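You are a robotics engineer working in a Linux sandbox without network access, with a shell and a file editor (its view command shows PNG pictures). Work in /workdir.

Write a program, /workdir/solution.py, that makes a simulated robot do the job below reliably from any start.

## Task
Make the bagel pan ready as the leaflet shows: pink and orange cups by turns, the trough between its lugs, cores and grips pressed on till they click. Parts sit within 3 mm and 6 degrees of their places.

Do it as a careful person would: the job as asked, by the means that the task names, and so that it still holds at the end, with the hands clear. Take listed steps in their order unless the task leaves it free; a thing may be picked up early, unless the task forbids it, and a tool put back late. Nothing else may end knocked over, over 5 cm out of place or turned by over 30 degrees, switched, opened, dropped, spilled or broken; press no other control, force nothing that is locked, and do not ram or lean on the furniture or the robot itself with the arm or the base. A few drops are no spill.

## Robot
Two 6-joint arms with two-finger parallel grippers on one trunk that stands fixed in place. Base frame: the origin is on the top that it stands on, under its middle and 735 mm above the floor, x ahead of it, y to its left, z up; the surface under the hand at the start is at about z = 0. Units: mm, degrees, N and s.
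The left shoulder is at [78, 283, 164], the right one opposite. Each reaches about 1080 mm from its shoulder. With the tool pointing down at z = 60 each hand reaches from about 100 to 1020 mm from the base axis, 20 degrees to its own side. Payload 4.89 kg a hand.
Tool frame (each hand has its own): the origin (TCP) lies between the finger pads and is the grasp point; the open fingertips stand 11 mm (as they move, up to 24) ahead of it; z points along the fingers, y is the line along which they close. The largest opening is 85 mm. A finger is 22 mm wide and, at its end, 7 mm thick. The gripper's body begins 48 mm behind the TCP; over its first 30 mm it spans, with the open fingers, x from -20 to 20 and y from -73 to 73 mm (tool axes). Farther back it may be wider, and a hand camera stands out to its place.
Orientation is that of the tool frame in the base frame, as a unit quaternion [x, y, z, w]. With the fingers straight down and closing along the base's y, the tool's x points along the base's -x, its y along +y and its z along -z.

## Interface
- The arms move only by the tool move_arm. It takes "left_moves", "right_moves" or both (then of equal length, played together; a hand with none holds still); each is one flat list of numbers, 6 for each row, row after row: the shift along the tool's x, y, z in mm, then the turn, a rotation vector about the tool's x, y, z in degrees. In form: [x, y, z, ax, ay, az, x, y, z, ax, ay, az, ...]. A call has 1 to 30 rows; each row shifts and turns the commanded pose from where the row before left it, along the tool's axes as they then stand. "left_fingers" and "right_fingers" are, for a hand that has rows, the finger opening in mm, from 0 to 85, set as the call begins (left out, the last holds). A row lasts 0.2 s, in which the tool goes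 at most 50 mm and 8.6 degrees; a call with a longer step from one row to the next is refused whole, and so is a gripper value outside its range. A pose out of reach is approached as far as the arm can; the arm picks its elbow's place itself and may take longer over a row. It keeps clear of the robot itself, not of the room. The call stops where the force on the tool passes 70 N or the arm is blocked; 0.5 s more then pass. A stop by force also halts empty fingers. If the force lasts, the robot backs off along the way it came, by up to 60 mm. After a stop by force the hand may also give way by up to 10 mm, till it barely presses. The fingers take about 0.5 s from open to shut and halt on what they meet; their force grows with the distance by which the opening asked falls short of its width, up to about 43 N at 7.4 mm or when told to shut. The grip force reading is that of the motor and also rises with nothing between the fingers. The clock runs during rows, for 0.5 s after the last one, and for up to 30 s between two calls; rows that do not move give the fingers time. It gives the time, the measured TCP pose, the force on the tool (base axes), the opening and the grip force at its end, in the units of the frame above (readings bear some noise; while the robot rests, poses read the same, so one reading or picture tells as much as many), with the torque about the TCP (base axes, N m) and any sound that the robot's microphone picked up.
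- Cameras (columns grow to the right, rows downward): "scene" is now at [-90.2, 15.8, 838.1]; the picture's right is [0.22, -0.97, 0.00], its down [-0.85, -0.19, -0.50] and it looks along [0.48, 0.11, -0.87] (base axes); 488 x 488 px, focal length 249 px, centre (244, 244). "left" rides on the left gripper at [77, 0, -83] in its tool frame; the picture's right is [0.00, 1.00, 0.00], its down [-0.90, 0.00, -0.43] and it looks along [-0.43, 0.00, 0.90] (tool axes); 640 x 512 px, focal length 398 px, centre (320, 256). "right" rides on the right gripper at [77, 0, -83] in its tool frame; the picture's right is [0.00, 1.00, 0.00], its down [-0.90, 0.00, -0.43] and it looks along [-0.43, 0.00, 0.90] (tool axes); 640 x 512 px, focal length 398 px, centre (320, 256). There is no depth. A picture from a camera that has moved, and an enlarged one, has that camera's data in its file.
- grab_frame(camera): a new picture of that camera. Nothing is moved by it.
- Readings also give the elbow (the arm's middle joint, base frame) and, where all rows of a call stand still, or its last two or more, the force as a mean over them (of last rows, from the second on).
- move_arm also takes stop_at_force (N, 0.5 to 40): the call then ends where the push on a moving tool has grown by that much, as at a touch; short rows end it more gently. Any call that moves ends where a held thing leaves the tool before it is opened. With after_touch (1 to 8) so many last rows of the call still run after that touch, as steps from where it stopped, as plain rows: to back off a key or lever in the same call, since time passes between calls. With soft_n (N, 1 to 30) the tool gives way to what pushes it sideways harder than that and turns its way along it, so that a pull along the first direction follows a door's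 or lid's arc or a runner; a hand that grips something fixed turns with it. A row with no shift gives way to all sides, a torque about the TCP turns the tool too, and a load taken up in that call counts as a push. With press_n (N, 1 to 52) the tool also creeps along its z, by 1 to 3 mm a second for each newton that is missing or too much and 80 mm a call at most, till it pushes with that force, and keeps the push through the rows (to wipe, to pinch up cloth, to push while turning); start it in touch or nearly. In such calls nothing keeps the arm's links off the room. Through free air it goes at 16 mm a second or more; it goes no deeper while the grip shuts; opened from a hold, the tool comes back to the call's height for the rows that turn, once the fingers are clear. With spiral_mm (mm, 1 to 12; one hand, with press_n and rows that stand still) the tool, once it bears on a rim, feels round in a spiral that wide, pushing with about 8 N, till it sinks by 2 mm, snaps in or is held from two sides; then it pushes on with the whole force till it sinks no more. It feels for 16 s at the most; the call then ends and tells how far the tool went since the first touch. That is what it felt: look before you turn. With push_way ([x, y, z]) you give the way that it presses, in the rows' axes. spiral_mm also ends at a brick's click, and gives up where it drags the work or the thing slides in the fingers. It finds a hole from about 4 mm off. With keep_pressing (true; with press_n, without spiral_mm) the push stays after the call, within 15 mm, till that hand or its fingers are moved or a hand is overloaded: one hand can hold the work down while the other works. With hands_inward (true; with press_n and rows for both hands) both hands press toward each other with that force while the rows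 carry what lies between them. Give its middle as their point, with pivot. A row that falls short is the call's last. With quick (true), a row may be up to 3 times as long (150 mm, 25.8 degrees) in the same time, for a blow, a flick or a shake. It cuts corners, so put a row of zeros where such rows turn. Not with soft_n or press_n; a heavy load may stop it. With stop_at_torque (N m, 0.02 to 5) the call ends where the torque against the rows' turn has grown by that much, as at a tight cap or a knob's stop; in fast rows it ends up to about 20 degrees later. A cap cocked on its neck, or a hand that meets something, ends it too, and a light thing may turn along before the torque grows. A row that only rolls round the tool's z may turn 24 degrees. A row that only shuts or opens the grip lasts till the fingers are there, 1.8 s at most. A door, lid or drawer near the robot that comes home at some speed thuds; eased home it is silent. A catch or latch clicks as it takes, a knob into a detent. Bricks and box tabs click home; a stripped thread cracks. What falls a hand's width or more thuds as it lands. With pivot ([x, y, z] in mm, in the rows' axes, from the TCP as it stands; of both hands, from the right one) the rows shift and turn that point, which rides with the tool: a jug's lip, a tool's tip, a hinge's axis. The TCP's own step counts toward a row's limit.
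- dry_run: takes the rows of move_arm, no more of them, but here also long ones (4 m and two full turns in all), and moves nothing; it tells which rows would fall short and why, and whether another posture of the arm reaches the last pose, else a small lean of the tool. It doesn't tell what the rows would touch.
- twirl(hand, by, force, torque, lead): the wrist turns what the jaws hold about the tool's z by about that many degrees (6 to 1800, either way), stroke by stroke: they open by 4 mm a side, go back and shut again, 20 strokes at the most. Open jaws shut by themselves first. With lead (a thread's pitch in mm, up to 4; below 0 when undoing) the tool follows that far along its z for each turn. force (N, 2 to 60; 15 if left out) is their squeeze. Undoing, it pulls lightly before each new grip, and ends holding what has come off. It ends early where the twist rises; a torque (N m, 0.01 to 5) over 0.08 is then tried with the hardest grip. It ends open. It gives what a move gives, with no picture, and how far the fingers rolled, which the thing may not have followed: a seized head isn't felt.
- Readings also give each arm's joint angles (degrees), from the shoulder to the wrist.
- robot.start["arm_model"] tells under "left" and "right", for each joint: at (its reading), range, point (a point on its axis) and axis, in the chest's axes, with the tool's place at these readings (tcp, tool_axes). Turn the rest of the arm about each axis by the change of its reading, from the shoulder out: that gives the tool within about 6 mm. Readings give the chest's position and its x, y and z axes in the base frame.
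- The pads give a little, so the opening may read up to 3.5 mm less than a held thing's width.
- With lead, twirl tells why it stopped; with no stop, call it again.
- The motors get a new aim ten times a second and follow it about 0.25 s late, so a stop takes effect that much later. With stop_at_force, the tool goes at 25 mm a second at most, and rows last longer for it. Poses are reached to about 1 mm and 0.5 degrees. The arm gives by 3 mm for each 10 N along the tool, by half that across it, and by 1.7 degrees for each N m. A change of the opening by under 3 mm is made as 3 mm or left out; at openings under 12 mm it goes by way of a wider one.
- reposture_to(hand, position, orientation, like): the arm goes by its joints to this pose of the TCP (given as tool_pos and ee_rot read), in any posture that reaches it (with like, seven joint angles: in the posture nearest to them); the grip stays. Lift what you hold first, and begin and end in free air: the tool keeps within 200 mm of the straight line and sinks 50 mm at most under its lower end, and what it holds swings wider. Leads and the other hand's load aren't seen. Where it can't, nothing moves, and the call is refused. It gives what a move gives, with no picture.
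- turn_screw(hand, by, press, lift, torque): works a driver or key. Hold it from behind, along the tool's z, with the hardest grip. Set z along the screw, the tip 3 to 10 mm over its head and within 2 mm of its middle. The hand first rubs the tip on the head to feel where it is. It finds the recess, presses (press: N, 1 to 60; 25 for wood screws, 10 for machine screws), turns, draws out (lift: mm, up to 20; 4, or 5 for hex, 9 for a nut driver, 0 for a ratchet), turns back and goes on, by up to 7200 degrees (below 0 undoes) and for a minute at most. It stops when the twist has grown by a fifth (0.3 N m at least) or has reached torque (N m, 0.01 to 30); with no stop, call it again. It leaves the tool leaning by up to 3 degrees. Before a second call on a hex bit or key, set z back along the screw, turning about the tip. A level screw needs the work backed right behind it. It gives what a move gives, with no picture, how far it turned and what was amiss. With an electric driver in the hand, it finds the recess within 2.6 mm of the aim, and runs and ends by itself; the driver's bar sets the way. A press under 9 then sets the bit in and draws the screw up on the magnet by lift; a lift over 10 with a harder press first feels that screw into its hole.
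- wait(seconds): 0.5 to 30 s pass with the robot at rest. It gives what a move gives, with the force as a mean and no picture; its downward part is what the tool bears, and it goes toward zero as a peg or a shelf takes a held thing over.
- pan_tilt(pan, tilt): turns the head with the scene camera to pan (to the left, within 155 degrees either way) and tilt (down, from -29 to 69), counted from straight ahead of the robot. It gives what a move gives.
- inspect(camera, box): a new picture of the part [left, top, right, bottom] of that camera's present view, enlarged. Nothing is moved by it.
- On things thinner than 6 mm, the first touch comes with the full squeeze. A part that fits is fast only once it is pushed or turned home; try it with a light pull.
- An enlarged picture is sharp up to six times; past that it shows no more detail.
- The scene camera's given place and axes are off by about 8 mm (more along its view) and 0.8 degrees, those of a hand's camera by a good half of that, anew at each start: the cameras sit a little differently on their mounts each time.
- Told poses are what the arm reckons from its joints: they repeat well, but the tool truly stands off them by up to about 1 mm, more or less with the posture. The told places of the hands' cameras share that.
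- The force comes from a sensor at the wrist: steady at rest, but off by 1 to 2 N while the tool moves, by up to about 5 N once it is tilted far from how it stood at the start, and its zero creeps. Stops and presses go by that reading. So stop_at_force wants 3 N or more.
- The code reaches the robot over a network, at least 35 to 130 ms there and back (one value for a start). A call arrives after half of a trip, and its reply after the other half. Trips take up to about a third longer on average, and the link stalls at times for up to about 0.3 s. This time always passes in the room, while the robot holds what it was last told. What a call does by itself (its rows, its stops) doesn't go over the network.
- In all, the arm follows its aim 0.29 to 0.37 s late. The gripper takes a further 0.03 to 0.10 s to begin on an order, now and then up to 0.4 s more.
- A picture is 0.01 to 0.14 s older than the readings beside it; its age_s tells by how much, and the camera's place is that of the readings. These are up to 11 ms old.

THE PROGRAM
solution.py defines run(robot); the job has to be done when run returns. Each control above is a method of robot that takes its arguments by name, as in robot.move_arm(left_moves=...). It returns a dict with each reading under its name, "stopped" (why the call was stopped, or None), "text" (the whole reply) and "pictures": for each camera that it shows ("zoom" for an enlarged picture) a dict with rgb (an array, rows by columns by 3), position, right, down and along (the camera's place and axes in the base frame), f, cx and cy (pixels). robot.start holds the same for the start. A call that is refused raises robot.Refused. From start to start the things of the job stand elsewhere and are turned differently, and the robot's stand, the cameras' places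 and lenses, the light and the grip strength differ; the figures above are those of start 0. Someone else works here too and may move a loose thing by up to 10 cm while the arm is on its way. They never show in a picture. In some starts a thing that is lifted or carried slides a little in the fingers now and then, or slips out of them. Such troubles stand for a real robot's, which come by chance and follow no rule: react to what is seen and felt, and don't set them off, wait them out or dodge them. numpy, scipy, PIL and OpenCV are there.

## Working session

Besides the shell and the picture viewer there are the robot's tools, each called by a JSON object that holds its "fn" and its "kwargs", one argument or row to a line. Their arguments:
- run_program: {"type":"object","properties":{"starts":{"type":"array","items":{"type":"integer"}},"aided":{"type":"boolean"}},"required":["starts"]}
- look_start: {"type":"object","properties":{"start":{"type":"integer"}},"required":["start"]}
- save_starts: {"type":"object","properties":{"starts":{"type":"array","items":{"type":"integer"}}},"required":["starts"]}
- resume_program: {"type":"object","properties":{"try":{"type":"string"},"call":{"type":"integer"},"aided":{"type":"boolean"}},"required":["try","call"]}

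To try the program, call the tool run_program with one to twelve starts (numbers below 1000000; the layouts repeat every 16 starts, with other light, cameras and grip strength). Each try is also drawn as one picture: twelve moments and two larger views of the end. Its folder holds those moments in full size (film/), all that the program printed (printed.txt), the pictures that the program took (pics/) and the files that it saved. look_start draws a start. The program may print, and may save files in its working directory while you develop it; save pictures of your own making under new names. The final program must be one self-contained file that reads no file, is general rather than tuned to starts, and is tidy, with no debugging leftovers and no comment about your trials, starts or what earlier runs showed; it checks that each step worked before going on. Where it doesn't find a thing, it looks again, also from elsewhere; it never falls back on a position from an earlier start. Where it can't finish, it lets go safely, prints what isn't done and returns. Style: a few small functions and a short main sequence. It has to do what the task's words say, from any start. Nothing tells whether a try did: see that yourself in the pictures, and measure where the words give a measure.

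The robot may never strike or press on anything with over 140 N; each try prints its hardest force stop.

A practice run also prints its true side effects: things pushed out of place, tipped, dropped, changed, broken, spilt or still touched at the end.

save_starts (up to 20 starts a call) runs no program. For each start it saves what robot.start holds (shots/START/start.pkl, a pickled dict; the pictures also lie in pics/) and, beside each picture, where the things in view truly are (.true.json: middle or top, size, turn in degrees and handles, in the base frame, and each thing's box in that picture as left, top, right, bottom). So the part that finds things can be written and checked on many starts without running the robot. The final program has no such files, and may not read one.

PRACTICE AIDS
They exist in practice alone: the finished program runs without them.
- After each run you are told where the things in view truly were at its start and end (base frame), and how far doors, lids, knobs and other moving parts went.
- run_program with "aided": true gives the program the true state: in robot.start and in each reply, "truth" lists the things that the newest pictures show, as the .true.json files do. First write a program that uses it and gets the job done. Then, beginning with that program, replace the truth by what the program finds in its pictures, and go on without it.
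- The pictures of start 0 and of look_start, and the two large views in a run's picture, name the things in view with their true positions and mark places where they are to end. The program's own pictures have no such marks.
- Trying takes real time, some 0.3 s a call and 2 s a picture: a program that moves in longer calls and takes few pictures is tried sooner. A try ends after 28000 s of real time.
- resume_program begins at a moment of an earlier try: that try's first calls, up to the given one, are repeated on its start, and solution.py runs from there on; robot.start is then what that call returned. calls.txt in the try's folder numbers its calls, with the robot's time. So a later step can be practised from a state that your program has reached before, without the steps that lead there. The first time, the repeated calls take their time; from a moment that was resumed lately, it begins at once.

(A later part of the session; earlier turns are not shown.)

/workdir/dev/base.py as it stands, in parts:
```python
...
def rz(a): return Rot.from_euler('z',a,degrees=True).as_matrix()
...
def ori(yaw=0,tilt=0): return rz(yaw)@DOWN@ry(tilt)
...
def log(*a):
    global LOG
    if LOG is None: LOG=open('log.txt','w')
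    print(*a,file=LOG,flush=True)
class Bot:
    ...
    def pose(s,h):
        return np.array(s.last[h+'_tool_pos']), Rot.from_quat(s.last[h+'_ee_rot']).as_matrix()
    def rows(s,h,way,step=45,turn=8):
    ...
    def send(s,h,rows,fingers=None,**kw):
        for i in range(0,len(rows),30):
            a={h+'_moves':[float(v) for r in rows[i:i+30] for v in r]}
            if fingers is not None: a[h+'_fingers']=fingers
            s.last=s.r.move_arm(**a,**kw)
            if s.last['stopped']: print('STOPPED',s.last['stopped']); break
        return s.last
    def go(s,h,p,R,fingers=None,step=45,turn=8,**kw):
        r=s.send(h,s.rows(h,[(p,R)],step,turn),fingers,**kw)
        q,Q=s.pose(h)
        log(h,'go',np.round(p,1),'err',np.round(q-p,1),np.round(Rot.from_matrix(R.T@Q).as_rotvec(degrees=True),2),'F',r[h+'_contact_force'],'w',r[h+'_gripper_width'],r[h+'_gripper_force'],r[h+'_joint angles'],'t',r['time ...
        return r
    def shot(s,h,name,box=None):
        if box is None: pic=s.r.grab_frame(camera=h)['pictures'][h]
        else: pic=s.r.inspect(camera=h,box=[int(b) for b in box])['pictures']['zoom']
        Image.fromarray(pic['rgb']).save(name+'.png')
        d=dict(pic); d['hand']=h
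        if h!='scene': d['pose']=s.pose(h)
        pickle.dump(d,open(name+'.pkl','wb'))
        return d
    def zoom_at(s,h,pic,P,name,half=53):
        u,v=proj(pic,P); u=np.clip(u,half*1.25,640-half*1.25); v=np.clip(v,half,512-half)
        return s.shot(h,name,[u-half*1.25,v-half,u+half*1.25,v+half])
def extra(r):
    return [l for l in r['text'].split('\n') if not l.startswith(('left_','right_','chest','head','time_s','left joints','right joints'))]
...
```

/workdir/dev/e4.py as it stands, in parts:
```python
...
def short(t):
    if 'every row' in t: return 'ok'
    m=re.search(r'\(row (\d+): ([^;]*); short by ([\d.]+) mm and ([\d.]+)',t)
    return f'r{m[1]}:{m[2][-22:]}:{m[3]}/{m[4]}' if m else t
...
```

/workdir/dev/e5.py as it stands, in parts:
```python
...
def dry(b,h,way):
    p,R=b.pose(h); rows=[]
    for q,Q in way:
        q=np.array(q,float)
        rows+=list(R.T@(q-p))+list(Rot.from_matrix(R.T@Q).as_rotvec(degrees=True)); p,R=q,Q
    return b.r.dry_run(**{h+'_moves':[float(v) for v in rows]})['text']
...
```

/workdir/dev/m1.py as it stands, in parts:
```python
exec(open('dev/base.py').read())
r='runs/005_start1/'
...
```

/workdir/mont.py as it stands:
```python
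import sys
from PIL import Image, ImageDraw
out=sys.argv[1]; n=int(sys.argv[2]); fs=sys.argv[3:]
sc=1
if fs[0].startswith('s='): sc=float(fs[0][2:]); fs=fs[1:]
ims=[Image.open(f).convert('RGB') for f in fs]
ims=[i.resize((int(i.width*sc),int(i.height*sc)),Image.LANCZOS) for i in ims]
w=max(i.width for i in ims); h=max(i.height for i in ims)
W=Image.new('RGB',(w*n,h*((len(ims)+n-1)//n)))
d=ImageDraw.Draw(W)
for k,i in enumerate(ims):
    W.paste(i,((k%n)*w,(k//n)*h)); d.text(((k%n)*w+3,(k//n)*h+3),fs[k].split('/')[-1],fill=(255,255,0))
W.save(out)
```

```bash
cd /workdir; cat > dev/kin.py <<'E'
import numpy as np
SIDE = {"left": -1, "right": 1}
UP = np.array([0.0, 0.0, 1.0])
def frames(poses):
    yaw, tilt = np.radians(poses[..., 3]), np.radians(poses[..., 4])
    c, s, ct, st = np.cos(yaw), np.sin(yaw), np.cos(tilt), np.sin(tilt)
    x = np.stack([-c * ct, -s * ct, st], -1)
    y = np.stack([-s, c, 0 * c], -1)
    return np.stack([x, y, np.cross(x, y)], -1)
def unit(v): return v / np.linalg.norm(v, axis=-1, keepdims=True)
def arm(hand,poses):
    s=SIDE[hand]; R=frames(poses); z=R[...,2]
    B=np.array([60.,-420*s,164]); W=poses[:,:3]-242*z
    d=W-B; r=np.hypot(d[:,0],d[:,1])
    h=np.arctan2(d[:,1],d[:,0])-s*np.arcsin(np.minimum(134/r,1))
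    u=np.stack([np.cos(h),np.sin(h),0*h],-1); n=s*np.cross(UP,u)
    a5=s*unit(np.cross(z,n)); W1=W-100*a5; F=W1-127*n
    rho=((F-B)*u).sum(-1); zeta=(F-B)[:,2]; D=np.hypot(rho,zeta)
    a=np.arctan2(zeta,rho)+np.arccos(np.clip((425**2+D*D-392**2)/(850*D),-1,1))
    E=B+425*(np.cos(a)[:,None]*u+np.sin(a)[:,None]*UP)
    j6=np.degrees(np.arctan2((a5*R[...,1]).sum(-1),-(a5*R[...,0]).sum(-1)))
    j3=180-np.degrees(np.arccos(np.clip((425**2+392**2-D*D)/(2*425*392),-1,1)))
    return dict(B=B,W=W,W1=W1,F=F,E=E,n=n,u=u,a5=a5,R=R,j1=s*np.degrees(h),j2=90-np.degrees(a),j3=j3,j6=j6,z=z,r=r)
E
cat > dev/k1.py <<'E'
exec(open('dev/base.py').read()); exec(open('dev/kin.py').read())
import re,collections
for h,p in [('right',[344.9,90.8,161.9,-60,25.5]),('right',[316.5,88.3,161.9,-110,25.5]),('left',[350,82.4,311.5,-90,-55])]:
    a=arm(h,np.array([p],float)); print([a[k].round(1) for k in('j1','j2','j3','j6')], np.abs(a['R'][0]-ori(p[3],p[4])).max())
out,last=pickle.load(open('runs/007_start1/dry.pkl','rb'))
print(collections.Counter(re.sub(r'[\d.]+','#',o[-1].split('(row ')[-1])[:70] if 0 else (re.search(r'\(row (\d+): ([^;]*)',o[-1]).groups() if 'row ' in o[-1] and 'every' not in o[-1] else 'ok') for o in out))
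def seg(p,a,b):
    t=np.clip((p-a)@(b-a)/((b-a)@(b-a)),0,1); return np.linalg.norm(p-a-t*(b-a))
def segseg(a,b,c,d): return min(seg(a+t*(b-a),c,d) for t in np.linspace(0,1,21))
rows=[]
for h,kind,A,T,yaw,tilt,t in out:
    m=re.search(r'\(row (\d+): ([^;]*); short by ([\d.]+) mm and ([\d.]+)',t)
    if not m or m[1]!='4' or 'body' not in m[2]: continue
    P=T+unit(A-T)*float(m[3]); a={k:(v[0] if k!='B' else v) for k,v in arm(h,np.array([[*P,yaw,tilt]])).items()}
    R=a['R'];B=a['B'];n=a['n']; w=70 if h=='left' else 30
    T_=lambda *v:P+R@np.array(v,float)
    mov={'W':(a['W'],a['W']-20*a['z']),'W-W1':(a['W'],a['W1']),'W1-F':(a['W1'],a['F']),'body':(a['W'],T_(0,0,-110)),'cam':(T_(82,0,-93),T_(81,0,-93)),'box':(T_(-43,0,-88),T_(-43,0,-106)),'knuck':(T_(0,-55,-70),T_(0,55,-70)),'fing':(T_(0,-w/2-20,-25),T_(0,w/2+20,-25)),'tip':(T_(0,-w/2-3,15),T_(0,w/2+3,15))}
    if kind=='base': fix={'base':(B*[1,1,0],B*[1,1,0]+[0,0,30]),'col':(B*[1,1,0],B),'sh':(B,B+138*n),'up':(B+138*n,a['E']+138*n)}
    else: fix={'foot':(np.zeros(3),np.array([0,0,20.])),'plate':(np.array([-70,0,115.]),np.array([45,0,115.])),'pole':(np.array([0,0,0.]),np.array([0,0,800.]))}
    d={(i,j):segseg(*mov[i],*fix[j]) for i in mov for j in fix}
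    rows.append((kind,h,P,yaw,tilt,d,a))
pickle.dump(rows,open('/tmp/rows.pkl','wb'))
for kind in('base','mast'):
    rr=[r for r in rows if r[0]==kind]; print(kind,len(rr))
    for k in rr[0][5]:
        v=np.sort([r[5][k] for r in rr]); print(k,v[[0,2,5,10,20,40,80]].round(0))
E
python3 dev/k1.py
```

```text
[array([36.9]), array([12.]), array([109.6]), array([97.6])] 1.1102230246251565e-16
[array([45.]), array([6.6]), array([122.2]), array([157.2])] 1.6653345369377348e-16
[array([1.1]), array([-26.1]), array([130.6]), array([88.2])] 1.6081226496766364e-16
Counter({('4', "the arm would meet the robot's body"): 628, ('3', "the arm would meet the robot's body"): 37, ('4', 'joint 6 at its end (1 is at the shoulder)'): 19, ('2', 'joint 6 at its end (1 is at the shoulder)'): 12, ('4', 'the arm would meet the other arm'): 4})
base 425
('W', 'base') [286. 303. 309. 317. 320. 327. 340.]
('W', 'col') [234. 245. 248. 252. 255. 257. 267.]
('W', 'sh') [192. 205. 209. 212. 217. 219. 231.]
('W', 'up') [132. 150. 161. 186. 210. 218. 222.]
('W-W1', 'base') [220. 222. 234. 246. 262. 277. 295.]
('W-W1', 'col') [197. 198. 199. 200. 201. 202. 203.]
('W-W1', 'sh') [146. 147. 148. 149. 150. 152. 153.]
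('W-W1', 'up') [135. 136. 137. 137. 138. 140. 141.]
('W1-F', 'base') [174. 177. 191. 207. 225. 242. 263.]
('W1-F', 'col') [145. 145. 147. 149. 150. 152. 153.]
('W1-F', 'sh') [146. 147. 148. 149. 150. 152. 153.]
('W1-F', 'up') [135. 136. 137. 137. 138. 140. 141.]
('body', 'base') [194. 196. 197. 203. 209. 224. 244.]
('body', 'col') [171. 173. 174. 175. 180. 187. 201.]
('body', 'sh') [142. 144. 149. 150. 152. 157. 167.]
('body', 'up') [142. 148. 150. 151. 154. 161. 168.]
('cam', 'base') [154. 158. 158. 163. 177. 184. 210.]
('cam', 'col') [ 98.  98. 102. 105. 114. 131. 146.]
('cam', 'sh') [ 78.  81.  82.  92.  96.  99. 107.]
('cam', 'up') [ 96.  96.  96.  98. 100. 104. 123.]
('box', 'base') [174. 187. 200. 203. 207. 221. 237.]
('box', 'col') [137. 140. 150. 160. 178. 196. 211.]
('box', 'sh') [104. 106. 115. 122. 147. 169. 178.]
('box', 'up') [104. 106. 116. 123. 159. 171. 180.]
('knuck', 'base') [129. 147. 151. 157. 164. 177. 189.]
('knuck', 'col') [107. 111. 121. 126. 135. 149. 162.]
('knuck', 'sh') [ 87.  92.  94. 101. 105. 112. 124.]
('knuck', 'up') [ 97.  97. 102. 104. 109. 116. 126.]
('fing', 'base') [115. 119. 121. 123. 129. 145. 162.]
('fing', 'col') [ 97. 100. 104. 107. 114. 124. 136.]
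('fing', 'sh') [ 90.  92.  95.  97. 100. 103. 109.]
('fing', 'up') [ 95.  99. 100. 101. 103. 107. 116.]
('tip', 'base') [ 94.  95.  99. 102. 108. 120. 144.]
('tip', 'col') [ 87.  91.  93.  95. 100. 106. 117.]
('tip', 'sh') [ 73.  78.  80.  88.  92.  97. 103.]
('tip', 'up') [ 84.  90.  92.  94.  99. 101. 112.]
mast 203
('W', 'foot') [176. 203. 212. 229. 242. 263. 288.]
('W', 'plate') [ 73. 103. 113. 135. 151. 167. 193.]
('W', 'pole') [ 8. 14. 19. 30. 42. 62. 85.]
('W-W1', 'foot') [168. 202. 210. 228. 242. 263. 284.]
('W-W1', 'plate') [ 71.  97. 112. 127. 150. 166. 192.]
('W-W1', 'pole') [ 1.  5. 15. 22. 32. 47. 76.]
('W1-F', 'foot') [174. 205. 231. 245. 265. 280. 300.]
('W1-F', 'plate') [109. 114. 138. 171. 176. 195. 216.]
('W1-F', 'pole') [ 14.  23.  34.  51.  78.  93. 125.]
('body', 'foot') [117. 127. 133. 139. 142. 152. 167.]
('body', 'plate') [33. 37. 40. 44. 57. 69. 85.]
('body', 'pole') [16. 17. 25. 32. 41. 55. 75.]
('cam', 'foot') [ 76.  78.  83. 107. 121. 150. 181.]
('cam', 'plate') [  8.  16.  20.  32.  45.  75. 102.]
('cam', 'pole') [ 5.  9. 17. 24. 32. 50. 89.]
('box', 'foot') [ 89.  93. 100. 102. 113. 138. 161.]
('box', 'plate') [ 5.  9. 12. 19. 39. 62. 93.]
('box', 'pole') [14. 16. 23. 29. 34. 61. 91.]
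('knuck', 'foot') [ 78.  82.  83.  88.  97. 105. 121.]
('knuck', 'plate') [14. 15. 17. 19. 29. 39. 60.]
('knuck', 'pole') [ 6. 13. 16. 22. 32. 44. 57.]
('fing', 'foot') [61. 64. 66. 69. 73. 78. 89.]
('fing', 'plate') [25. 30. 30. 32. 35. 48. 69.]
('fing', 'pole') [11. 14. 19. 25. 32. 43. 61.]
('tip', 'foot') [49. 59. 60. 62. 65. 67. 76.]
('tip', 'plate') [ 7. 10. 12. 26. 42. 72. 89.]
('tip', 'pole') [10. 15. 16. 22. 31. 53. 65.]
```

```bash
cd /workdir; cat > dev/k2.py <<'E'
exec(open('dev/base.py').read()); exec(open('dev/kin.py').read())
rows=pickle.load(open('/tmp/rows.pkl','rb'))
rr=[r for r in rows if r[0]=='base']
j3=np.array([r[6]['j3'] for r in rr]); print(np.histogram(j3,[0,140,145,150,153,155,156,157,158,159,160,165]))
rest=[r for r in rr if r[6]['j3']<157]
import collections
rad={'W':58,'W-W1':45,'W1-F':45,'body':40,'cam':19,'box':17,'knuck':19,'fing':15,'tip':11}
fr={'base':76,'col':60,'sh':62,'up':55}
c=collections.defaultdict(list)
for r in rest:
    k=min(r[5],key=lambda k:r[5][k]-rad[k[0]]-fr[k[1]]); c[k].append(round(r[5][k]-rad[k[0]]-fr[k[1]]))
for k,v in c.items(): print(k,len(v),np.percentile(v,[0,10,50,90,100]))
rr=[r for r in rows if r[0]=='mast']
for r in rr[:24]: print(r[1],r[2].round(0),round(r[3]),r[4],{k[0]:round(v) for k,v in r[5].items() if k[1]=='foot' and k[0] in('fing','tip','cam','knuck')})
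# mast triangulation
r='runs/006_start1/'
A=pickle.load(open(r+'mast1.pkl','rb'));B=pickle.load(open(r+'mast2.pkl','rb'))
def ray(z,u,v):
    d=z['along']+z['right']*(u-z['cx'])/z['f']+z['down']*(v-z['cy'])/z['f']; return z['position'],d/np.linalg.norm(d)
def tri(*rs):
    M=sum(np.eye(3)-np.outer(d,d) for p,d in rs); b=sum((np.eye(3)-np.outer(d,d))@p for p,d in rs); x=np.linalg.solve(M,b); return x.round(0),[np.linalg.norm(np.cross(x-p,d)).round(1) for p,d in rs]
print('plate front top corner',tri(ray(A,340,236),ray(B,908-640,284)), tri(ray(A,266,240),ray(B,902-640,298)))
for z,u,v in[(B,990-640,306),(B,1018-640,450)]:
    p,d=ray(z,u,v); print('pole',(p-d*p[1]/d[1]).round(0))
for z,u,v in[(A,320,122)]:
    p,d=ray(z,u,v); print('foot',(p-d*p[2]/d[2]).round(0))
for z,u,v in[(A,320,162)]:
    p,d=ray(z,u,v); print('foot top',(p+d*(50-p[0])/d[0]).round(0))
E
python3 dev/k2.py
```

```text
(array([ 45,  56,  53,  45,  14,   9,  15,  15, 106,  67,   0]), array([  0, 140, 145, 150, 153, 155, 156, 157, 158, 159, 160, 165]))
('tip', 'base') 29 [ 7.  10.4 21.  33.  35. ]
('knuck', 'sh') 22 [ 6.  11.1 23.  30.8 83. ]
('cam', 'sh') 71 [-3. 11. 18. 25. 58.]
('fing', 'sh') 39 [13. 19. 25. 29. 43.]
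('tip', 'sh') 67 [ 0.   8.6 23.  30.  33. ]
('tip', 'col') 3 [16.  16.8 20.  21.6 22. ]
('knuck', 'up') 1 [23. 23. 23. 23. 23.]
('box', 'sh') 4 [25.  25.6 27.  27.  27. ]
('fing', 'base') 1 [27. 27. 27. 27. 27.]
right [ 51. -25. 200.] -84 -40 {'cam': 225, 'knuck': 234, 'fing': 200, 'tip': 176}
right [ 23.  -9. 200.] -31 35 {'cam': 303, 'knuck': 246, 'fing': 204, 'tip': 168}
left [ 60. -19.  60.] -2 50 {'cam': 181, 'knuck': 142, 'fing': 98, 'tip': 58}
right [102. -41.  30.] -16 0 {'cam': 107, 'knuck': 136, 'fing': 115, 'tip': 109}
left [40. 91. 60.] -18 0 {'cam': 180, 'knuck': 119, 'fing': 79, 'tip': 66}
right [   5. -111.  120.] -77 0 {'cam': 196, 'knuck': 202, 'fing': 166, 'tip': 138}
left [ 96. -29.  60.] -68 -25 {'cam': 130, 'knuck': 111, 'fing': 84, 'tip': 84}
left [59.  0. 30.] -176 -40 {'cam': 183, 'knuck': 122, 'fing': 80, 'tip': 49}
left [99.  4. 60.] -78 20 {'cam': 185, 'knuck': 121, 'fing': 81, 'tip': 66}
left [57. 83. 60.] -42 0 {'cam': 191, 'knuck': 120, 'fing': 80, 'tip': 68}
right [ 50.   0. 120.] -56 35 {'cam': 227, 'knuck': 171, 'fing': 128, 'tip': 93}
left [100.   5.  30.] -60 50 {'cam': 172, 'knuck': 119, 'fing': 78, 'tip': 61}
right [ 85. -24. 120.] -11 0 {'cam': 193, 'knuck': 191, 'fing': 153, 'tip': 122}
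left [ 37.  29. 200.] 97 20 {'cam': 298, 'knuck': 250, 'fing': 206, 'tip': 167}
right [ 15. -27. 200.] -21 35 {'cam': 303, 'knuck': 246, 'fing': 204, 'tip': 168}
left [269. 158.  30.] -102 -40 {'cam': 405, 'knuck': 316, 'fing': 288, 'tip': 278}
right [103.  -3.  60.] 4 0 {'cam': 135, 'knuck': 150, 'fing': 121, 'tip': 106}
right [144.  23.  30.] -98 50 {'cam': 193, 'knuck': 101, 'fing': 110, 'tip': 133}
left [83. 44. 30.] -25 35 {'cam': 159, 'knuck': 120, 'fing': 80, 'tip': 61}
right [ 72. -38.  30.] -70 0 {'cam': 119, 'knuck': 100, 'fing': 72, 'tip': 70}
right [ 97. -50.  30.] 81 35 {'cam': 175, 'knuck': 83, 'fing': 78, 'tip': 95}
left [88. 38. 60.] -41 0 {'cam': 163, 'knuck': 122, 'fing': 83, 'tip': 69}
left [194.  32.  30.] -98 -40 {'cam': 262, 'knuck': 180, 'fing': 155, 'tip': 158}
right [ 84. -13.  60.] -101 -25 {'cam': 169, 'knuck': 112, 'fing': 81, 'tip': 72}
plate front top corner (array([ 83., -26., 109.]), [np.float64(0.3), np.float64(0.3)]) (array([ 72.,  24., 101.]), [np.float64(2.9), np.float64(2.9)])
pole [  7.   0. 104.]
pole [-10.   0. 207.]
foot [52. -7.  0.]
foot top [50. -7. 35.]
```

```bash
cd /workdir; cat > dev/e6.py <<'E'
def tip(w): return 24.3-(57.15-np.sqrt(57.15**2-max(w/2-5.1,0)**2))*.957
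def rep(b,h,tag):
    r=b.last; log('  ',tag,r[h+'_tool_pos'],r[h+'_ee_rot'],'F',r[h+'_contact_force'],'T',r[h+'_torque'],'w',r[h+'_gripper_width'],r[h+'_gripper_force'],'t',r['time_s'],extra(r))
def fine(b,h,p,R):
    b.go(h,p,R); b.send(h,[[0]*6]); rep(b,h,'still'); b.go(h,p,R)
def creep(b,h,n,d,tag,fmax=35):
    for i in range(n):
        b.send(h,[[0,0,d,0,0,0],[0]*6,[0]*6]); rep(b,h,tag)
        if abs(b.last[h+'_contact_force'][2])>fmax: break
PAN=np.array([327.9,120.45,0]); PY=-89.38
def onpan(x,y,z): return PAN+rz(PY)@[x,y,z]
def pick(b,h,P,yaw,w,ztip,name,ws):
    R=ori(yaw); P=np.array([P[0],P[1],ztip+tip(w)])
    b.go(h,P+[0,0,100],R,w+12); b.send(h,[[0]*6]); b.shot(h,name+'_look')
    b.go(h,P,R)
    for x in ws: b.send(h,[[0]*6]*2,x); rep(b,h,f'close {x}')
    b.go(h,P+[0,0,90],R)
    return P[2]
def run(robot):
    b=Bot(robot); h='right'
    b.go('left',[420,450,400],ori(0))
    b.go('right',[450,-200,400],ori(0))
    b.go('left',[330,560,300],ori(0))
    for w in (80,25):
        b.go(h,[400,-300,40],ori(0),w)
        b.send(h,[[0,0,3,0,0,0]]*12,stop_at_force=4); rep(b,h,f'touch {w}')
        b.last=robot.wait(seconds=.5); rep(b,h,'wait')
    b.go(h,[400,-300,130],ori(0))
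    z=pick(b,h,[406,-175],10-90+90+90-90+0,28,10,'trough',[0]) if 0 else pick(b,h,[406,-175],100,28,10,'trough',[0])
    R=ori(PY+180); fine(b,h,onpan(0,0,z+35),R); b.shot(h,'trough_hover')
    b.send(h,[[0,0,3,0,0,0]]*14,stop_at_force=4); rep(b,h,'trough touch')
    b.send(h,[[0]*6]*2,38); rep(b,h,'open'); b.go(h,onpan(0,0,140),R); b.shot(h,'trough_done')
    z=pick(b,h,[424,325],0,62,12,'cup',[63,60,57,54])
    R=ori(PY+45); fine(b,h,onpan(0,60,z+45),R); b.shot(h,'cup_hover')
    b.send(h,[[0,0,3,0,0,0]]*16,stop_at_force=4); rep(b,h,'cup touch')
    b.send(h,[[0]*6]*2,70); rep(b,h,'open'); b.go(h,onpan(0,60,140),R); b.shot(h,'cup_done')
    z=pick(b,h,[286,-179],0,19,13,'core',[0])
    R=ori(0); fine(b,h,onpan(0,60,z+55),R); p=b.shot(h,'core_hover'); b.zoom_at(h,p,onpan(0,60,45),'core_hoverz',80)
    b.send(h,[[0,0,3,0,0,0]]*18,stop_at_force=4); rep(b,h,'core touch')
    creep(b,h,14,1,'core')
    b.send(h,[[0]*6]*2,26); rep(b,h,'open'); b.go(h,onpan(0,60,140),R); b.shot(h,'core_done')
    z=pick(b,h,[575,-196],-9,18,10,'grip',[0])
    b.go(h,[400,-196,130],ori(0))
    R=ori(PY+90); fine(b,h,onpan(146.5,0,z+65),R); p=b.shot(h,'grip_hover')
    b.send(h,[[0,0,3,0,0,0]]*18,stop_at_force=4); rep(b,h,'grip touch')
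    creep(b,h,20,1,'grip')
    b.send(h,[[0]*6]*2,28); rep(b,h,'open'); b.go(h,onpan(146.5,0,150),R); b.shot(h,'grip_done')
E
cat dev/base.py dev/e6.py > solution.py
```

```text
(no output)
```

{"fn": "run_program", "kwargs": {
  "starts": [0]
}}

```text
start 0: the program ran to its end; ended at 136 s after 99 calls; force stops 0; side effects: none; picture: runs/008_start0/film.png
truly, at the start (base frame, mm): bagel pan middle [328.0, 120.0, 20.0], turned -89.0 degrees; pink ring cup middle [205.0, 333.0, 12.0], turned -88.0 degrees; orange ring cup middle [292.0, 346.0, 12.0], turned 108.0 degrees; pink ring cup middle [383.0, 471.0, 12.0], turned -90.0 degrees; orange ring cup middle [302.0, 466.0, 12.0], turned 92.0 degrees; pink ring cup middle [424.0, 325.0, 12.0], turned -93.0 degrees; orange ring cup middle [558.0, 445.0, 12.0], turned -92.0 degrees; steam trough middle [406.0, -175.0, 12.0], turned -80.0 degrees; centre core middle [304.0, -105.0, 17.0], turned -119.0 degrees; centre core middle [212.0, -107.0, 10.0], turned 176.0 degrees; centre core middle [183.0, -250.0, 17.0], turned -112.0 degrees; centre core middle [469.0, 1.0, 17.0], turned -114.0 degrees; centre core middle [286.0, -179.0, 17.0], turned -68.0 degrees; centre core middle [345.0, -126.0, 17.0], turned -87.0 degrees; handle grip middle [565.0, -137.0, 13.0], turned -69.0 degrees; handle grip middle [575.0, -196.0, 13.0], turned -99.0 degrees
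truly, at the end (base frame, mm): bagel pan middle [328.0, 120.0, 20.0], turned -89.0 degrees; pink ring cup middle [388.0, 122.0, 16.0], turned -138.0 degrees; orange ring cup middle [558.0, 445.0, 12.0], turned -92.0 degrees; steam trough middle [327.0, 121.0, 16.0], turned -89.0 degrees; centre core middle [304.0, -105.0, 17.0], turned -119.0 degrees; centre core middle [212.0, -107.0, 10.0], turned 176.0 degrees; centre core middle [183.0, -250.0, 17.0], turned -112.0 degrees; centre core middle [469.0, 1.0, 17.0], turned -114.0 degrees; centre core middle [388.0, 121.0, 26.0], turned -68.0 degrees; centre core middle [345.0, -126.0, 17.0], turned -87.0 degrees; handle grip middle [329.0, -26.0, 35.0], turned -89.0 degrees; leaflet middle [622.0, 121.0, 133.0], turned -95.0 degrees
STOPPED stopped in row 11 (right hand): the force on the tool changed by as much as was asked; the commanded pose now lies on the row's line, as far along as the tool got
STOPPED stopped in row 8 (right hand): the force on the tool changed by as much as was asked; the commanded pose now lies on the row's line, as far along as the tool got
STOPPED stopped in row 12 (right hand): the force on the tool changed by as much as was asked; the commanded pose now lies on the row's line, as far along as the tool got
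STOPPED stopped in row 16 (right hand): the force on the tool changed by as much as was asked; the commanded pose now lies on the row's line, as far along as the tool got
STOPPED stopped in row 18 (right hand): the force on the tool changed by as much as was asked; the commanded pose now lies on the row's line, as far along as the tool got
STOPPED stopped in row 16 (right hand): the force on the tool changed by as much as was asked; the commanded pose now lies on the row's line, as far along as the tool got
```

```bash
cd /workdir; r=runs/008_start0; sed -e "s/'stopped in row[^]]*//; s/\] w \([0-9.]* [0-9.]*\) \[[^]]*\]/] w \1/; s/\[-\?0.0, 1.0, /[/; s/^right go/go/" $r/log.txt | cut -c1-210 | tail -n +4; python3 mont.py pics/m.png 4 s=0.75 $r/*_hover*.png $r/*_done.png $r/*_look.png
```

```text
go [ 400 -300   40] err [-1.2 -1.2  0.8] [ 0.23  0.23 -0.11] F [0.4, -0.2, 1.0] w 80.1 0.1 t 7.3 []
   touch 80 [399.2, -301.1, 13.0] [-0.001, -0.002] F [0.2, -1.2, 2.1] T [0.17, 0.02, 0.02] w 80.3 0.0 t 10.1 ["stopped in row 11 (right hand): the force on the tool changed by as much as was asked; the commande
   wait [399.2, -301.0, 13.0] [-0.002, -0.002] F [0.2, -0.7, 1.9] T [0.09, 0.01, 0.02] w 80.1 0.4 t 11.2 []
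go [ 400 -300   40] err [ 0.  -0.6  0.2] [ 0.11  0.   -0.11] F [0.2, -0.1, 0.6] w 24.4 0.0 t 12.8 []
   touch 25 [399.8, -300.6, 24.0] [-0.001, 0.0] F [0.0, -0.1, 1.3] T [0.02, -0.02, 0.01] w 24.4 0.1 t 14.9 ["stopped in row 8 (right hand): the force on the tool changed by as much as was asked; the commanded p
   wait [399.8, -300.6, 24.0] [-0.001, 0.0] F [-0.2, 0.0, 0.8] T [0.0, -0.04, 0.01] w 24.4 0.0 t 15.9 []
go [ 400 -300  130] err [ 0.1  0.  -0.4] [ 0.11 -0.11  0.  ] F [0.0, -0.5, 0.8] w 24.4 0.0 t 17.3 []
go [ 406.  -175.   133.6] err [-0.2  0.   0.6] [ 0.29 -0.54 -0.23] F [0.0, -0.1, 1.3] w 40.3 0.0 t 20.8 []
go [ 406.  -175.    33.6] err [ 0.  -0.2  0.4] [0.06 0.25 0.02] F [-0.2, -0.9, 0.8] w 40.3 0.0 t 23.2 []
   close 0 [406.0, -175.1, 34.1] [0.766, -0.643, 0.002, 0.001] F [0.2, -0.3, 0.4] T [0.06, 0.06, 0.01] w 28.1 42.6 t 24.6 []
go [ 406.  -175.   123.6] err [-0.1 -0.1 -0.4] [ 0.1  -0.24  0.02] F [-0.3, -0.4, -0.4] w 28.1 42.8 t 25.7 []
go [327.9 120.4  68.6] err [ 0.   0.  -0.5] [-0.    0.16  0.13] F [-0.1, 0.0, -0.5] w 28.1 42.7 t 28.0 []
   still [328.2, 120.3, 68.3] [0.71, -0.704, 0.001, 0.001] F [0.2, 0.4, -0.4] T [-0.04, 0.0, 0.02] w 28.1 42.3 t 28.9 []
go [327.9 120.4  68.6] err [ 0.2 -0.2  0.6] [-0.    0.16  0.13] F [0.2, 0.1, -0.1] w 28.1 43.1 t 29.8 []
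   trough touch [327.8, 120.8, 38.2] [0.71, -0.704, 0.001, 0.001] F [0.3, -0.2, 1.1] T [0.05, 0.03, 0.03] w 28.1 42.7 t 33.1 ["stopped in row 12 (right hand): the force on the tool changed by as much as was ask
   open [327.7, 120.8, 38.1] [0.71, -0.704, 0.001, 0.001] F [0.0, -0.3, 0.3] T [0.06, 0.01, 0.02] w 38.0 0.0 t 34.5 []
go [327.9 120.4 140. ] err [-0.2 -0.5  0.5] [-0.08 -0.41 -0.35] F [0.9, 0.1, 0.7] w 38.0 0.0 t 35.8 []
go [424.  325.  130.4] err [ 0.3 -0.5 -0.3] [0.23 0.11 0.11] F [0.0, -0.1, 0.7] w 74.1 0.0 t 39.1 []
go [424.  325.   30.4] err [ 0.3  0.3 -0.1] [0.   0.34 0.  ] F [0.7, 0.3, 1.1] w 74.1 0.0 t 41.6 []
   close 63 [424.2, 325.2, 30.1] [0.002, 0.002] F [0.3, 0.3, 0.3] T [-0.02, 0.05, 0.02] w 62.9 0.1 t 42.9 []
   close 60 [424.2, 325.2, 30.4] [0.001, 0.002] F [0.6, 0.1, 1.3] T [-0.01, 0.09, 0.01] w 60.1 1.1 t 44.1 []
   close 57 [424.0, 325.1, 31.3] [0.002, 0.002] F [0.1, -0.4, 1.9] T [0.01, 0.03, 0.01] w 57.2 2.7 t 45.4 []
   close 54 [424.0, 325.1, 31.6] [0.002, 0.002] F [0.0, -0.5, 3.5] T [0.0, 0.04, 0.01] w 55.1 3.7 t 46.7 []
go [424.  325.  120.4] err [ 0.6  0.9 -1.8] [-0.11  0.34  0.  ] F [0.2, -0.2, 0.3] w 55.1 3.5 t 47.8 []
go [387.9 121.1  75.4] err [-0.4 -0.6  1.3] [ 0.17 -0.19  0.14] F [0.5, -0.2, 0.3] w 55.1 3.3 t 49.8 []
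   still [387.3, 120.8, 76.6] [0.378, 0.926, -0.003, 0.002] F [0.4, 0.1, 0.7] T [0.0, 0.06, 0.01] w 55.1 3.6 t 50.7 []
go [387.9 121.1  75.4] err [0.5 0.3 0.2] [0.04 0.11 0.03] F [0.2, -0.2, 0.5] w 55.1 3.2 t 51.6 []
   cup touch [388.4, 121.3, 34.7] [0.378, 0.926, 0.0, -0.001] F [0.0, -0.2, 0.8] T [0.04, -0.01, 0.03] w 54.9 3.0 t 55.5 ["stopped in row 16 (right hand): the force on the tool changed by as much as was asked; 
   open [388.4, 121.3, 34.8] [0.378, 0.926, 0.0, -0.001] F [0.1, 0.0, 0.8] T [0.02, 0.02, 0.02] w 70.5 0.1 t 56.8 []
go [387.9 121.1 140. ] err [-0.6 -0.1  0.9] [-0.06  0.15  0.03] F [-0.6, -0.3, 0.3] w 70.5 0.0 t 58.2 []
go [ 286.  -179.   137.1] err [-0.4 -0.1 -0.8] [-0.46 -0.11  0.11] F [0.1, -0.1, 0.0] w 31.7 0.0 t 60.7 []
go [ 286.  -179.    37.1] err [ 0.1  0.1 -0. ] [ 0.   -0.11 -0.34] F [0.1, -0.4, 0.8] w 31.7 0.1 t 63.2 []
   close 0 [286.2, -178.9, 36.8] [-0.003, 1.0, 0.0, 0.002] F [-0.2, -0.4, 0.6] T [0.06, -0.02, 0.02] w 15.6 43.0 t 64.5 []
go [ 286.  -179.   127.1] err [0.2 0.1 0.2] [0.   0.11 0.23] F [0.1, -0.5, 0.6] w 15.6 42.6 t 65.8 []
go [387.9 121.1  92.1] err [-0.9  0.  -1. ] [0.11 0.23 0.11] F [-0.6, -0.2, 0.9] w 15.6 42.7 t 68.2 []
   still [387.5, 120.9, 91.5] [0.002, 1.0, 0.0, -0.002] F [-0.6, -0.3, 0.7] T [0.04, -0.1, 0.0] w 15.6 42.8 t 69.1 []
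go [387.9 121.1  92.1] err [ 0.3 -0.1 -0.6] [-0.11 -0.23 -0.46] F [-0.1, -0.5, 0.2] w 15.6 42.7 t 70.0 []
   core touch [388.2, 121.5, 46.4] [-0.003, 1.0, 0.001, 0.002] F [0.5, -0.6, 1.5] T [0.07, 0.12, 0.02] w 18.5 42.6 t 74.6 ["stopped in row 18 (right hand): the force on the tool changed by as much as was asked;
   core [388.2, 121.5, 46.3] [-0.003, 1.0, 0.001, 0.002] F [0.2, -0.6, 3.5] T [0.01, 0.11, 0.01] w 18.5 42.9 t 75.9 []
   core [388.2, 121.5, 46.3] [-0.003, 1.0, 0.001, 0.002] F [-0.3, -1.2, 5.5] T [0.04, 0.11, 0.01] w 18.5 43.1 t 77.2 []
   core [388.2, 121.6, 46.2] [-0.003, 1.0, 0.001, 0.002] F [-0.5, -2.0, 8.0] T [0.03, 0.16, 0.02] w 18.5 42.2 t 78.5 []
   core [388.2, 121.6, 46.2] [-0.003, 1.0, 0.001, 0.002] F [-1.0, -2.4, 10.4] T [-0.01, 0.18, 0.01] w 18.5 42.6 t 79.9 []
   core [388.2, 121.7, 46.1] [-0.003, 1.0, 0.001, 0.002] F [-1.6, -3.1, 13.0] T [-0.01, 0.19, 0.01] w 18.5 42.7 t 81.2 []
   core [388.2, 121.7, 46.1] [-0.003, 1.0, 0.0, 0.002] F [-2.2, -3.5, 15.0] T [-0.05, 0.18, 0.02] w 18.5 42.8 t 82.5 []
   core [387.8, 121.2, 45.0] [-0.003, 1.0, 0.0, 0.002] F [-2.5, -4.0, 15.4] T [-0.05, 0.17, 0.03] w 18.5 42.8 t 83.8 ['heard: snap']
   core [387.8, 121.2, 45.0] [-0.003, 1.0, 0.0, 0.002] F [-2.9, -4.3, 17.5] T [-0.06, 0.16, 0.01] w 18.5 42.6 t 85.2 []
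   core [387.8, 121.2, 44.9] [-0.003, 1.0, 0.0, 0.002] F [-3.7, -5.5, 21.1] T [-0.03, 0.19, -0.01] w 18.5 42.8 t 86.5 []
   core [387.9, 121.2, 44.9] [-0.003, 1.0, -0.001, 0.003] F [-4.0, -5.4, 22.6] T [-0.1, 0.17, 0.02] w 18.5 42.6 t 87.8 []
   core [387.9, 121.2, 44.9] [-0.003, 1.0, 0.0, 0.003] F [-4.2, -6.4, 24.2] T [-0.04, 0.17, 0.01] w 18.5 42.6 t 89.1 []
   core [387.9, 121.3, 44.8] [-0.003, 1.0, 0.0, 0.003] F [-4.4, -6.7, 26.7] T [-0.11, 0.28, 0.02] w 18.5 42.5 t 90.5 []
   core [387.9, 121.3, 44.7] [-0.003, 1.0, 0.0, 0.003] F [-5.2, -7.5, 29.3] T [-0.06, 0.23, -0.02] w 18.5 42.7 t 91.8 []
   core [387.9, 121.3, 44.6] [-0.003, 1.0, 0.0, 0.003] F [-5.4, -7.8, 31.9] T [-0.12, 0.28, -0.01] w 18.5 42.8 t 93.1 []
   open [387.9, 121.2, 44.6] [-0.003, 1.0, 0.0, 0.003] F [0.9, -0.1, 0.9] T [0.02, 0.13, 0.01] w 26.0 0.0 t 96.0 []
go [387.9 121.1 140. ] err [  0.8   0.4 -12.4] [ 0.    0.11 -0.34] F [0.0, -0.6, 0.8] w 26.0 0.0 t 97.3 []
go [ 575.  -196.   134.2] err [-1.8 -1.2  0.2] [0.26 0.32 0.29] F [-0.1, -0.3, 0.8] w 29.9 0.0 t 100.1 []
go [ 575.  -196.    34.2] err [-0.1  0.6 -0.2] [-0.33  0.14  0.29] F [0.2, 0.0, 1.0] w 29.9 0.0 t 102.6 []
   close 0 [574.9, -195.5, 34.4] [0.081, 0.997, 0.003, -0.001] F [0.3, 0.0, 1.0] T [0.01, 0.04, 0.01] w 17.9 42.7 t 103.9 []
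go [ 575.  -196.   124.2] err [0.1 0.3 0.4] [ 0.22 -0.13 -0.17] F [0.5, -0.2, 0.6] w 17.9 42.5 t 105.0 []
go [ 400 -196  130] err [-0.5 -0.2 -0.8] [ 0.11 -0.23 -0.11] F [0.5, 0.0, 0.6] w 17.9 42.9 t 106.5 []
go [329.5 -26.   99.2] err [0.6 0.1 0.7] [-0.11 -0.    0.16] F [0.1, -0.2, 0.6] w 17.9 42.2 t 108.3 []
   still [330.3, -26.2, 100.1] [-0.004, 1.0, 0.001, 0.0] F [0.4, -0.2, 0.4] T [0.04, 0.03, 0.01] w 17.9 42.6 t 109.2 []
go [329.5 -26.   99.2] err [-0.3 -0.4  0.6] [-0.11 -0.    0.16] F [0.1, -0.3, 0.7] w 17.9 43.0 t 110.1 []
   grip touch [329.7, -25.9, 57.8] [-0.004, 1.0, 0.001, 0.0] F [0.2, -0.2, 1.5] T [0.03, -0.01, 0.02] w 17.9 43.2 t 114.2 ["stopped in row 16 (right hand): the force on the tool changed by as much as was asked;
   grip [329.3, -26.1, 57.7] [-0.004, 1.0, 0.001, 0.001] F [2.1, -0.5, 3.3] T [0.06, -0.07, 0.03] w 17.9 42.5 t 115.5 []
   grip [329.5, -26.1, 57.7] [-0.004, 1.0, 0.001, 0.0] F [0.0, -1.0, 6.1] T [0.02, -0.03, 0.01] w 17.9 42.8 t 116.8 []
   grip [329.6, -26.0, 57.6] [-0.004, 1.0, 0.001, 0.0] F [-0.5, -0.8, 8.7] T [-0.04, -0.01, 0.02] w 17.9 42.7 t 118.2 []
   grip [329.5, -25.9, 57.6] [-0.004, 1.0, 0.002, 0.002] F [1.0, -1.2, 10.8] T [0.01, -0.07, 0.01] w 17.9 42.8 t 119.5 []
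   grip [329.7, -25.8, 57.5] [-0.005, 1.0, 0.001, 0.0] F [-1.4, -2.4, 13.8] T [-0.02, 0.01, 0.04] w 17.9 43.2 t 120.8 []
   grip [329.7, -25.8, 57.4] [-0.005, 1.0, 0.001, 0.002] F [0.4, -2.2, 15.7] T [-0.05, 0.01, 0.04] w 17.9 43.0 t 122.1 []
   grip [329.6, -26.0, 56.5] [-0.004, 1.0, 0.0, 0.001] F [-0.2, -4.1, 17.6] T [-0.06, 0.09, 0.01] w 17.9 43.1 t 123.5 ['heard: snap']
   grip [329.6, -26.0, 56.5] [-0.004, 1.0, 0.0, 0.001] F [-0.1, -3.9, 17.7] T [-0.07, 0.09, 0.01] w 17.9 43.0 t 124.8 []
   grip [329.7, -26.0, 56.4] [-0.004, 1.0, 0.001, 0.0] F [-3.7, -4.0, 22.9] T [-0.09, 0.09, 0.01] w 17.9 42.8 t 126.1 []
   grip [329.7, -26.0, 56.4] [-0.004, 1.0, 0.001, 0.0] F [-4.2, -4.5, 25.5] T [-0.12, 0.16, 0.0] w 17.9 42.7 t 127.4 []
   grip [329.7, -26.0, 56.4] [-0.004, 1.0, 0.001, 0.0] F [-4.8, -5.1, 28.3] T [-0.11, 0.17, 0.01] w 17.9 42.5 t 128.7 []
   grip [329.6, -26.0, 56.4] [-0.004, 1.0, 0.001, 0.001] F [-2.2, -4.7, 30.5] T [-0.15, 0.18, 0.0] w 17.9 42.4 t 130.1 []
   grip [329.7, -26.0, 56.4] [-0.004, 1.0, 0.001, 0.0] F [-6.2, -6.2, 33.4] T [-0.13, 0.12, 0.0] w 17.9 42.8 t 131.4 []
   grip [329.6, -26.0, 56.4] [-0.004, 1.0, 0.001, 0.001] F [-3.6, -5.8, 35.4] T [-0.13, 0.15, 0.0] w 17.9 43.0 t 132.7 []
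   open [329.7, -26.1, 56.4] [-0.004, 1.0, 0.001, 0.001] F [0.2, 0.1, 1.0] T [0.0, 0.02, 0.01] w 28.1 0.1 t 134.4 []
go [329.5 -26.  150. ] err [ -0.4   0.  -13.3] [-0.    0.34 -0.41] F [0.4, 0.0, -0.1] w 28.1 0.0 t 135.8 []
```

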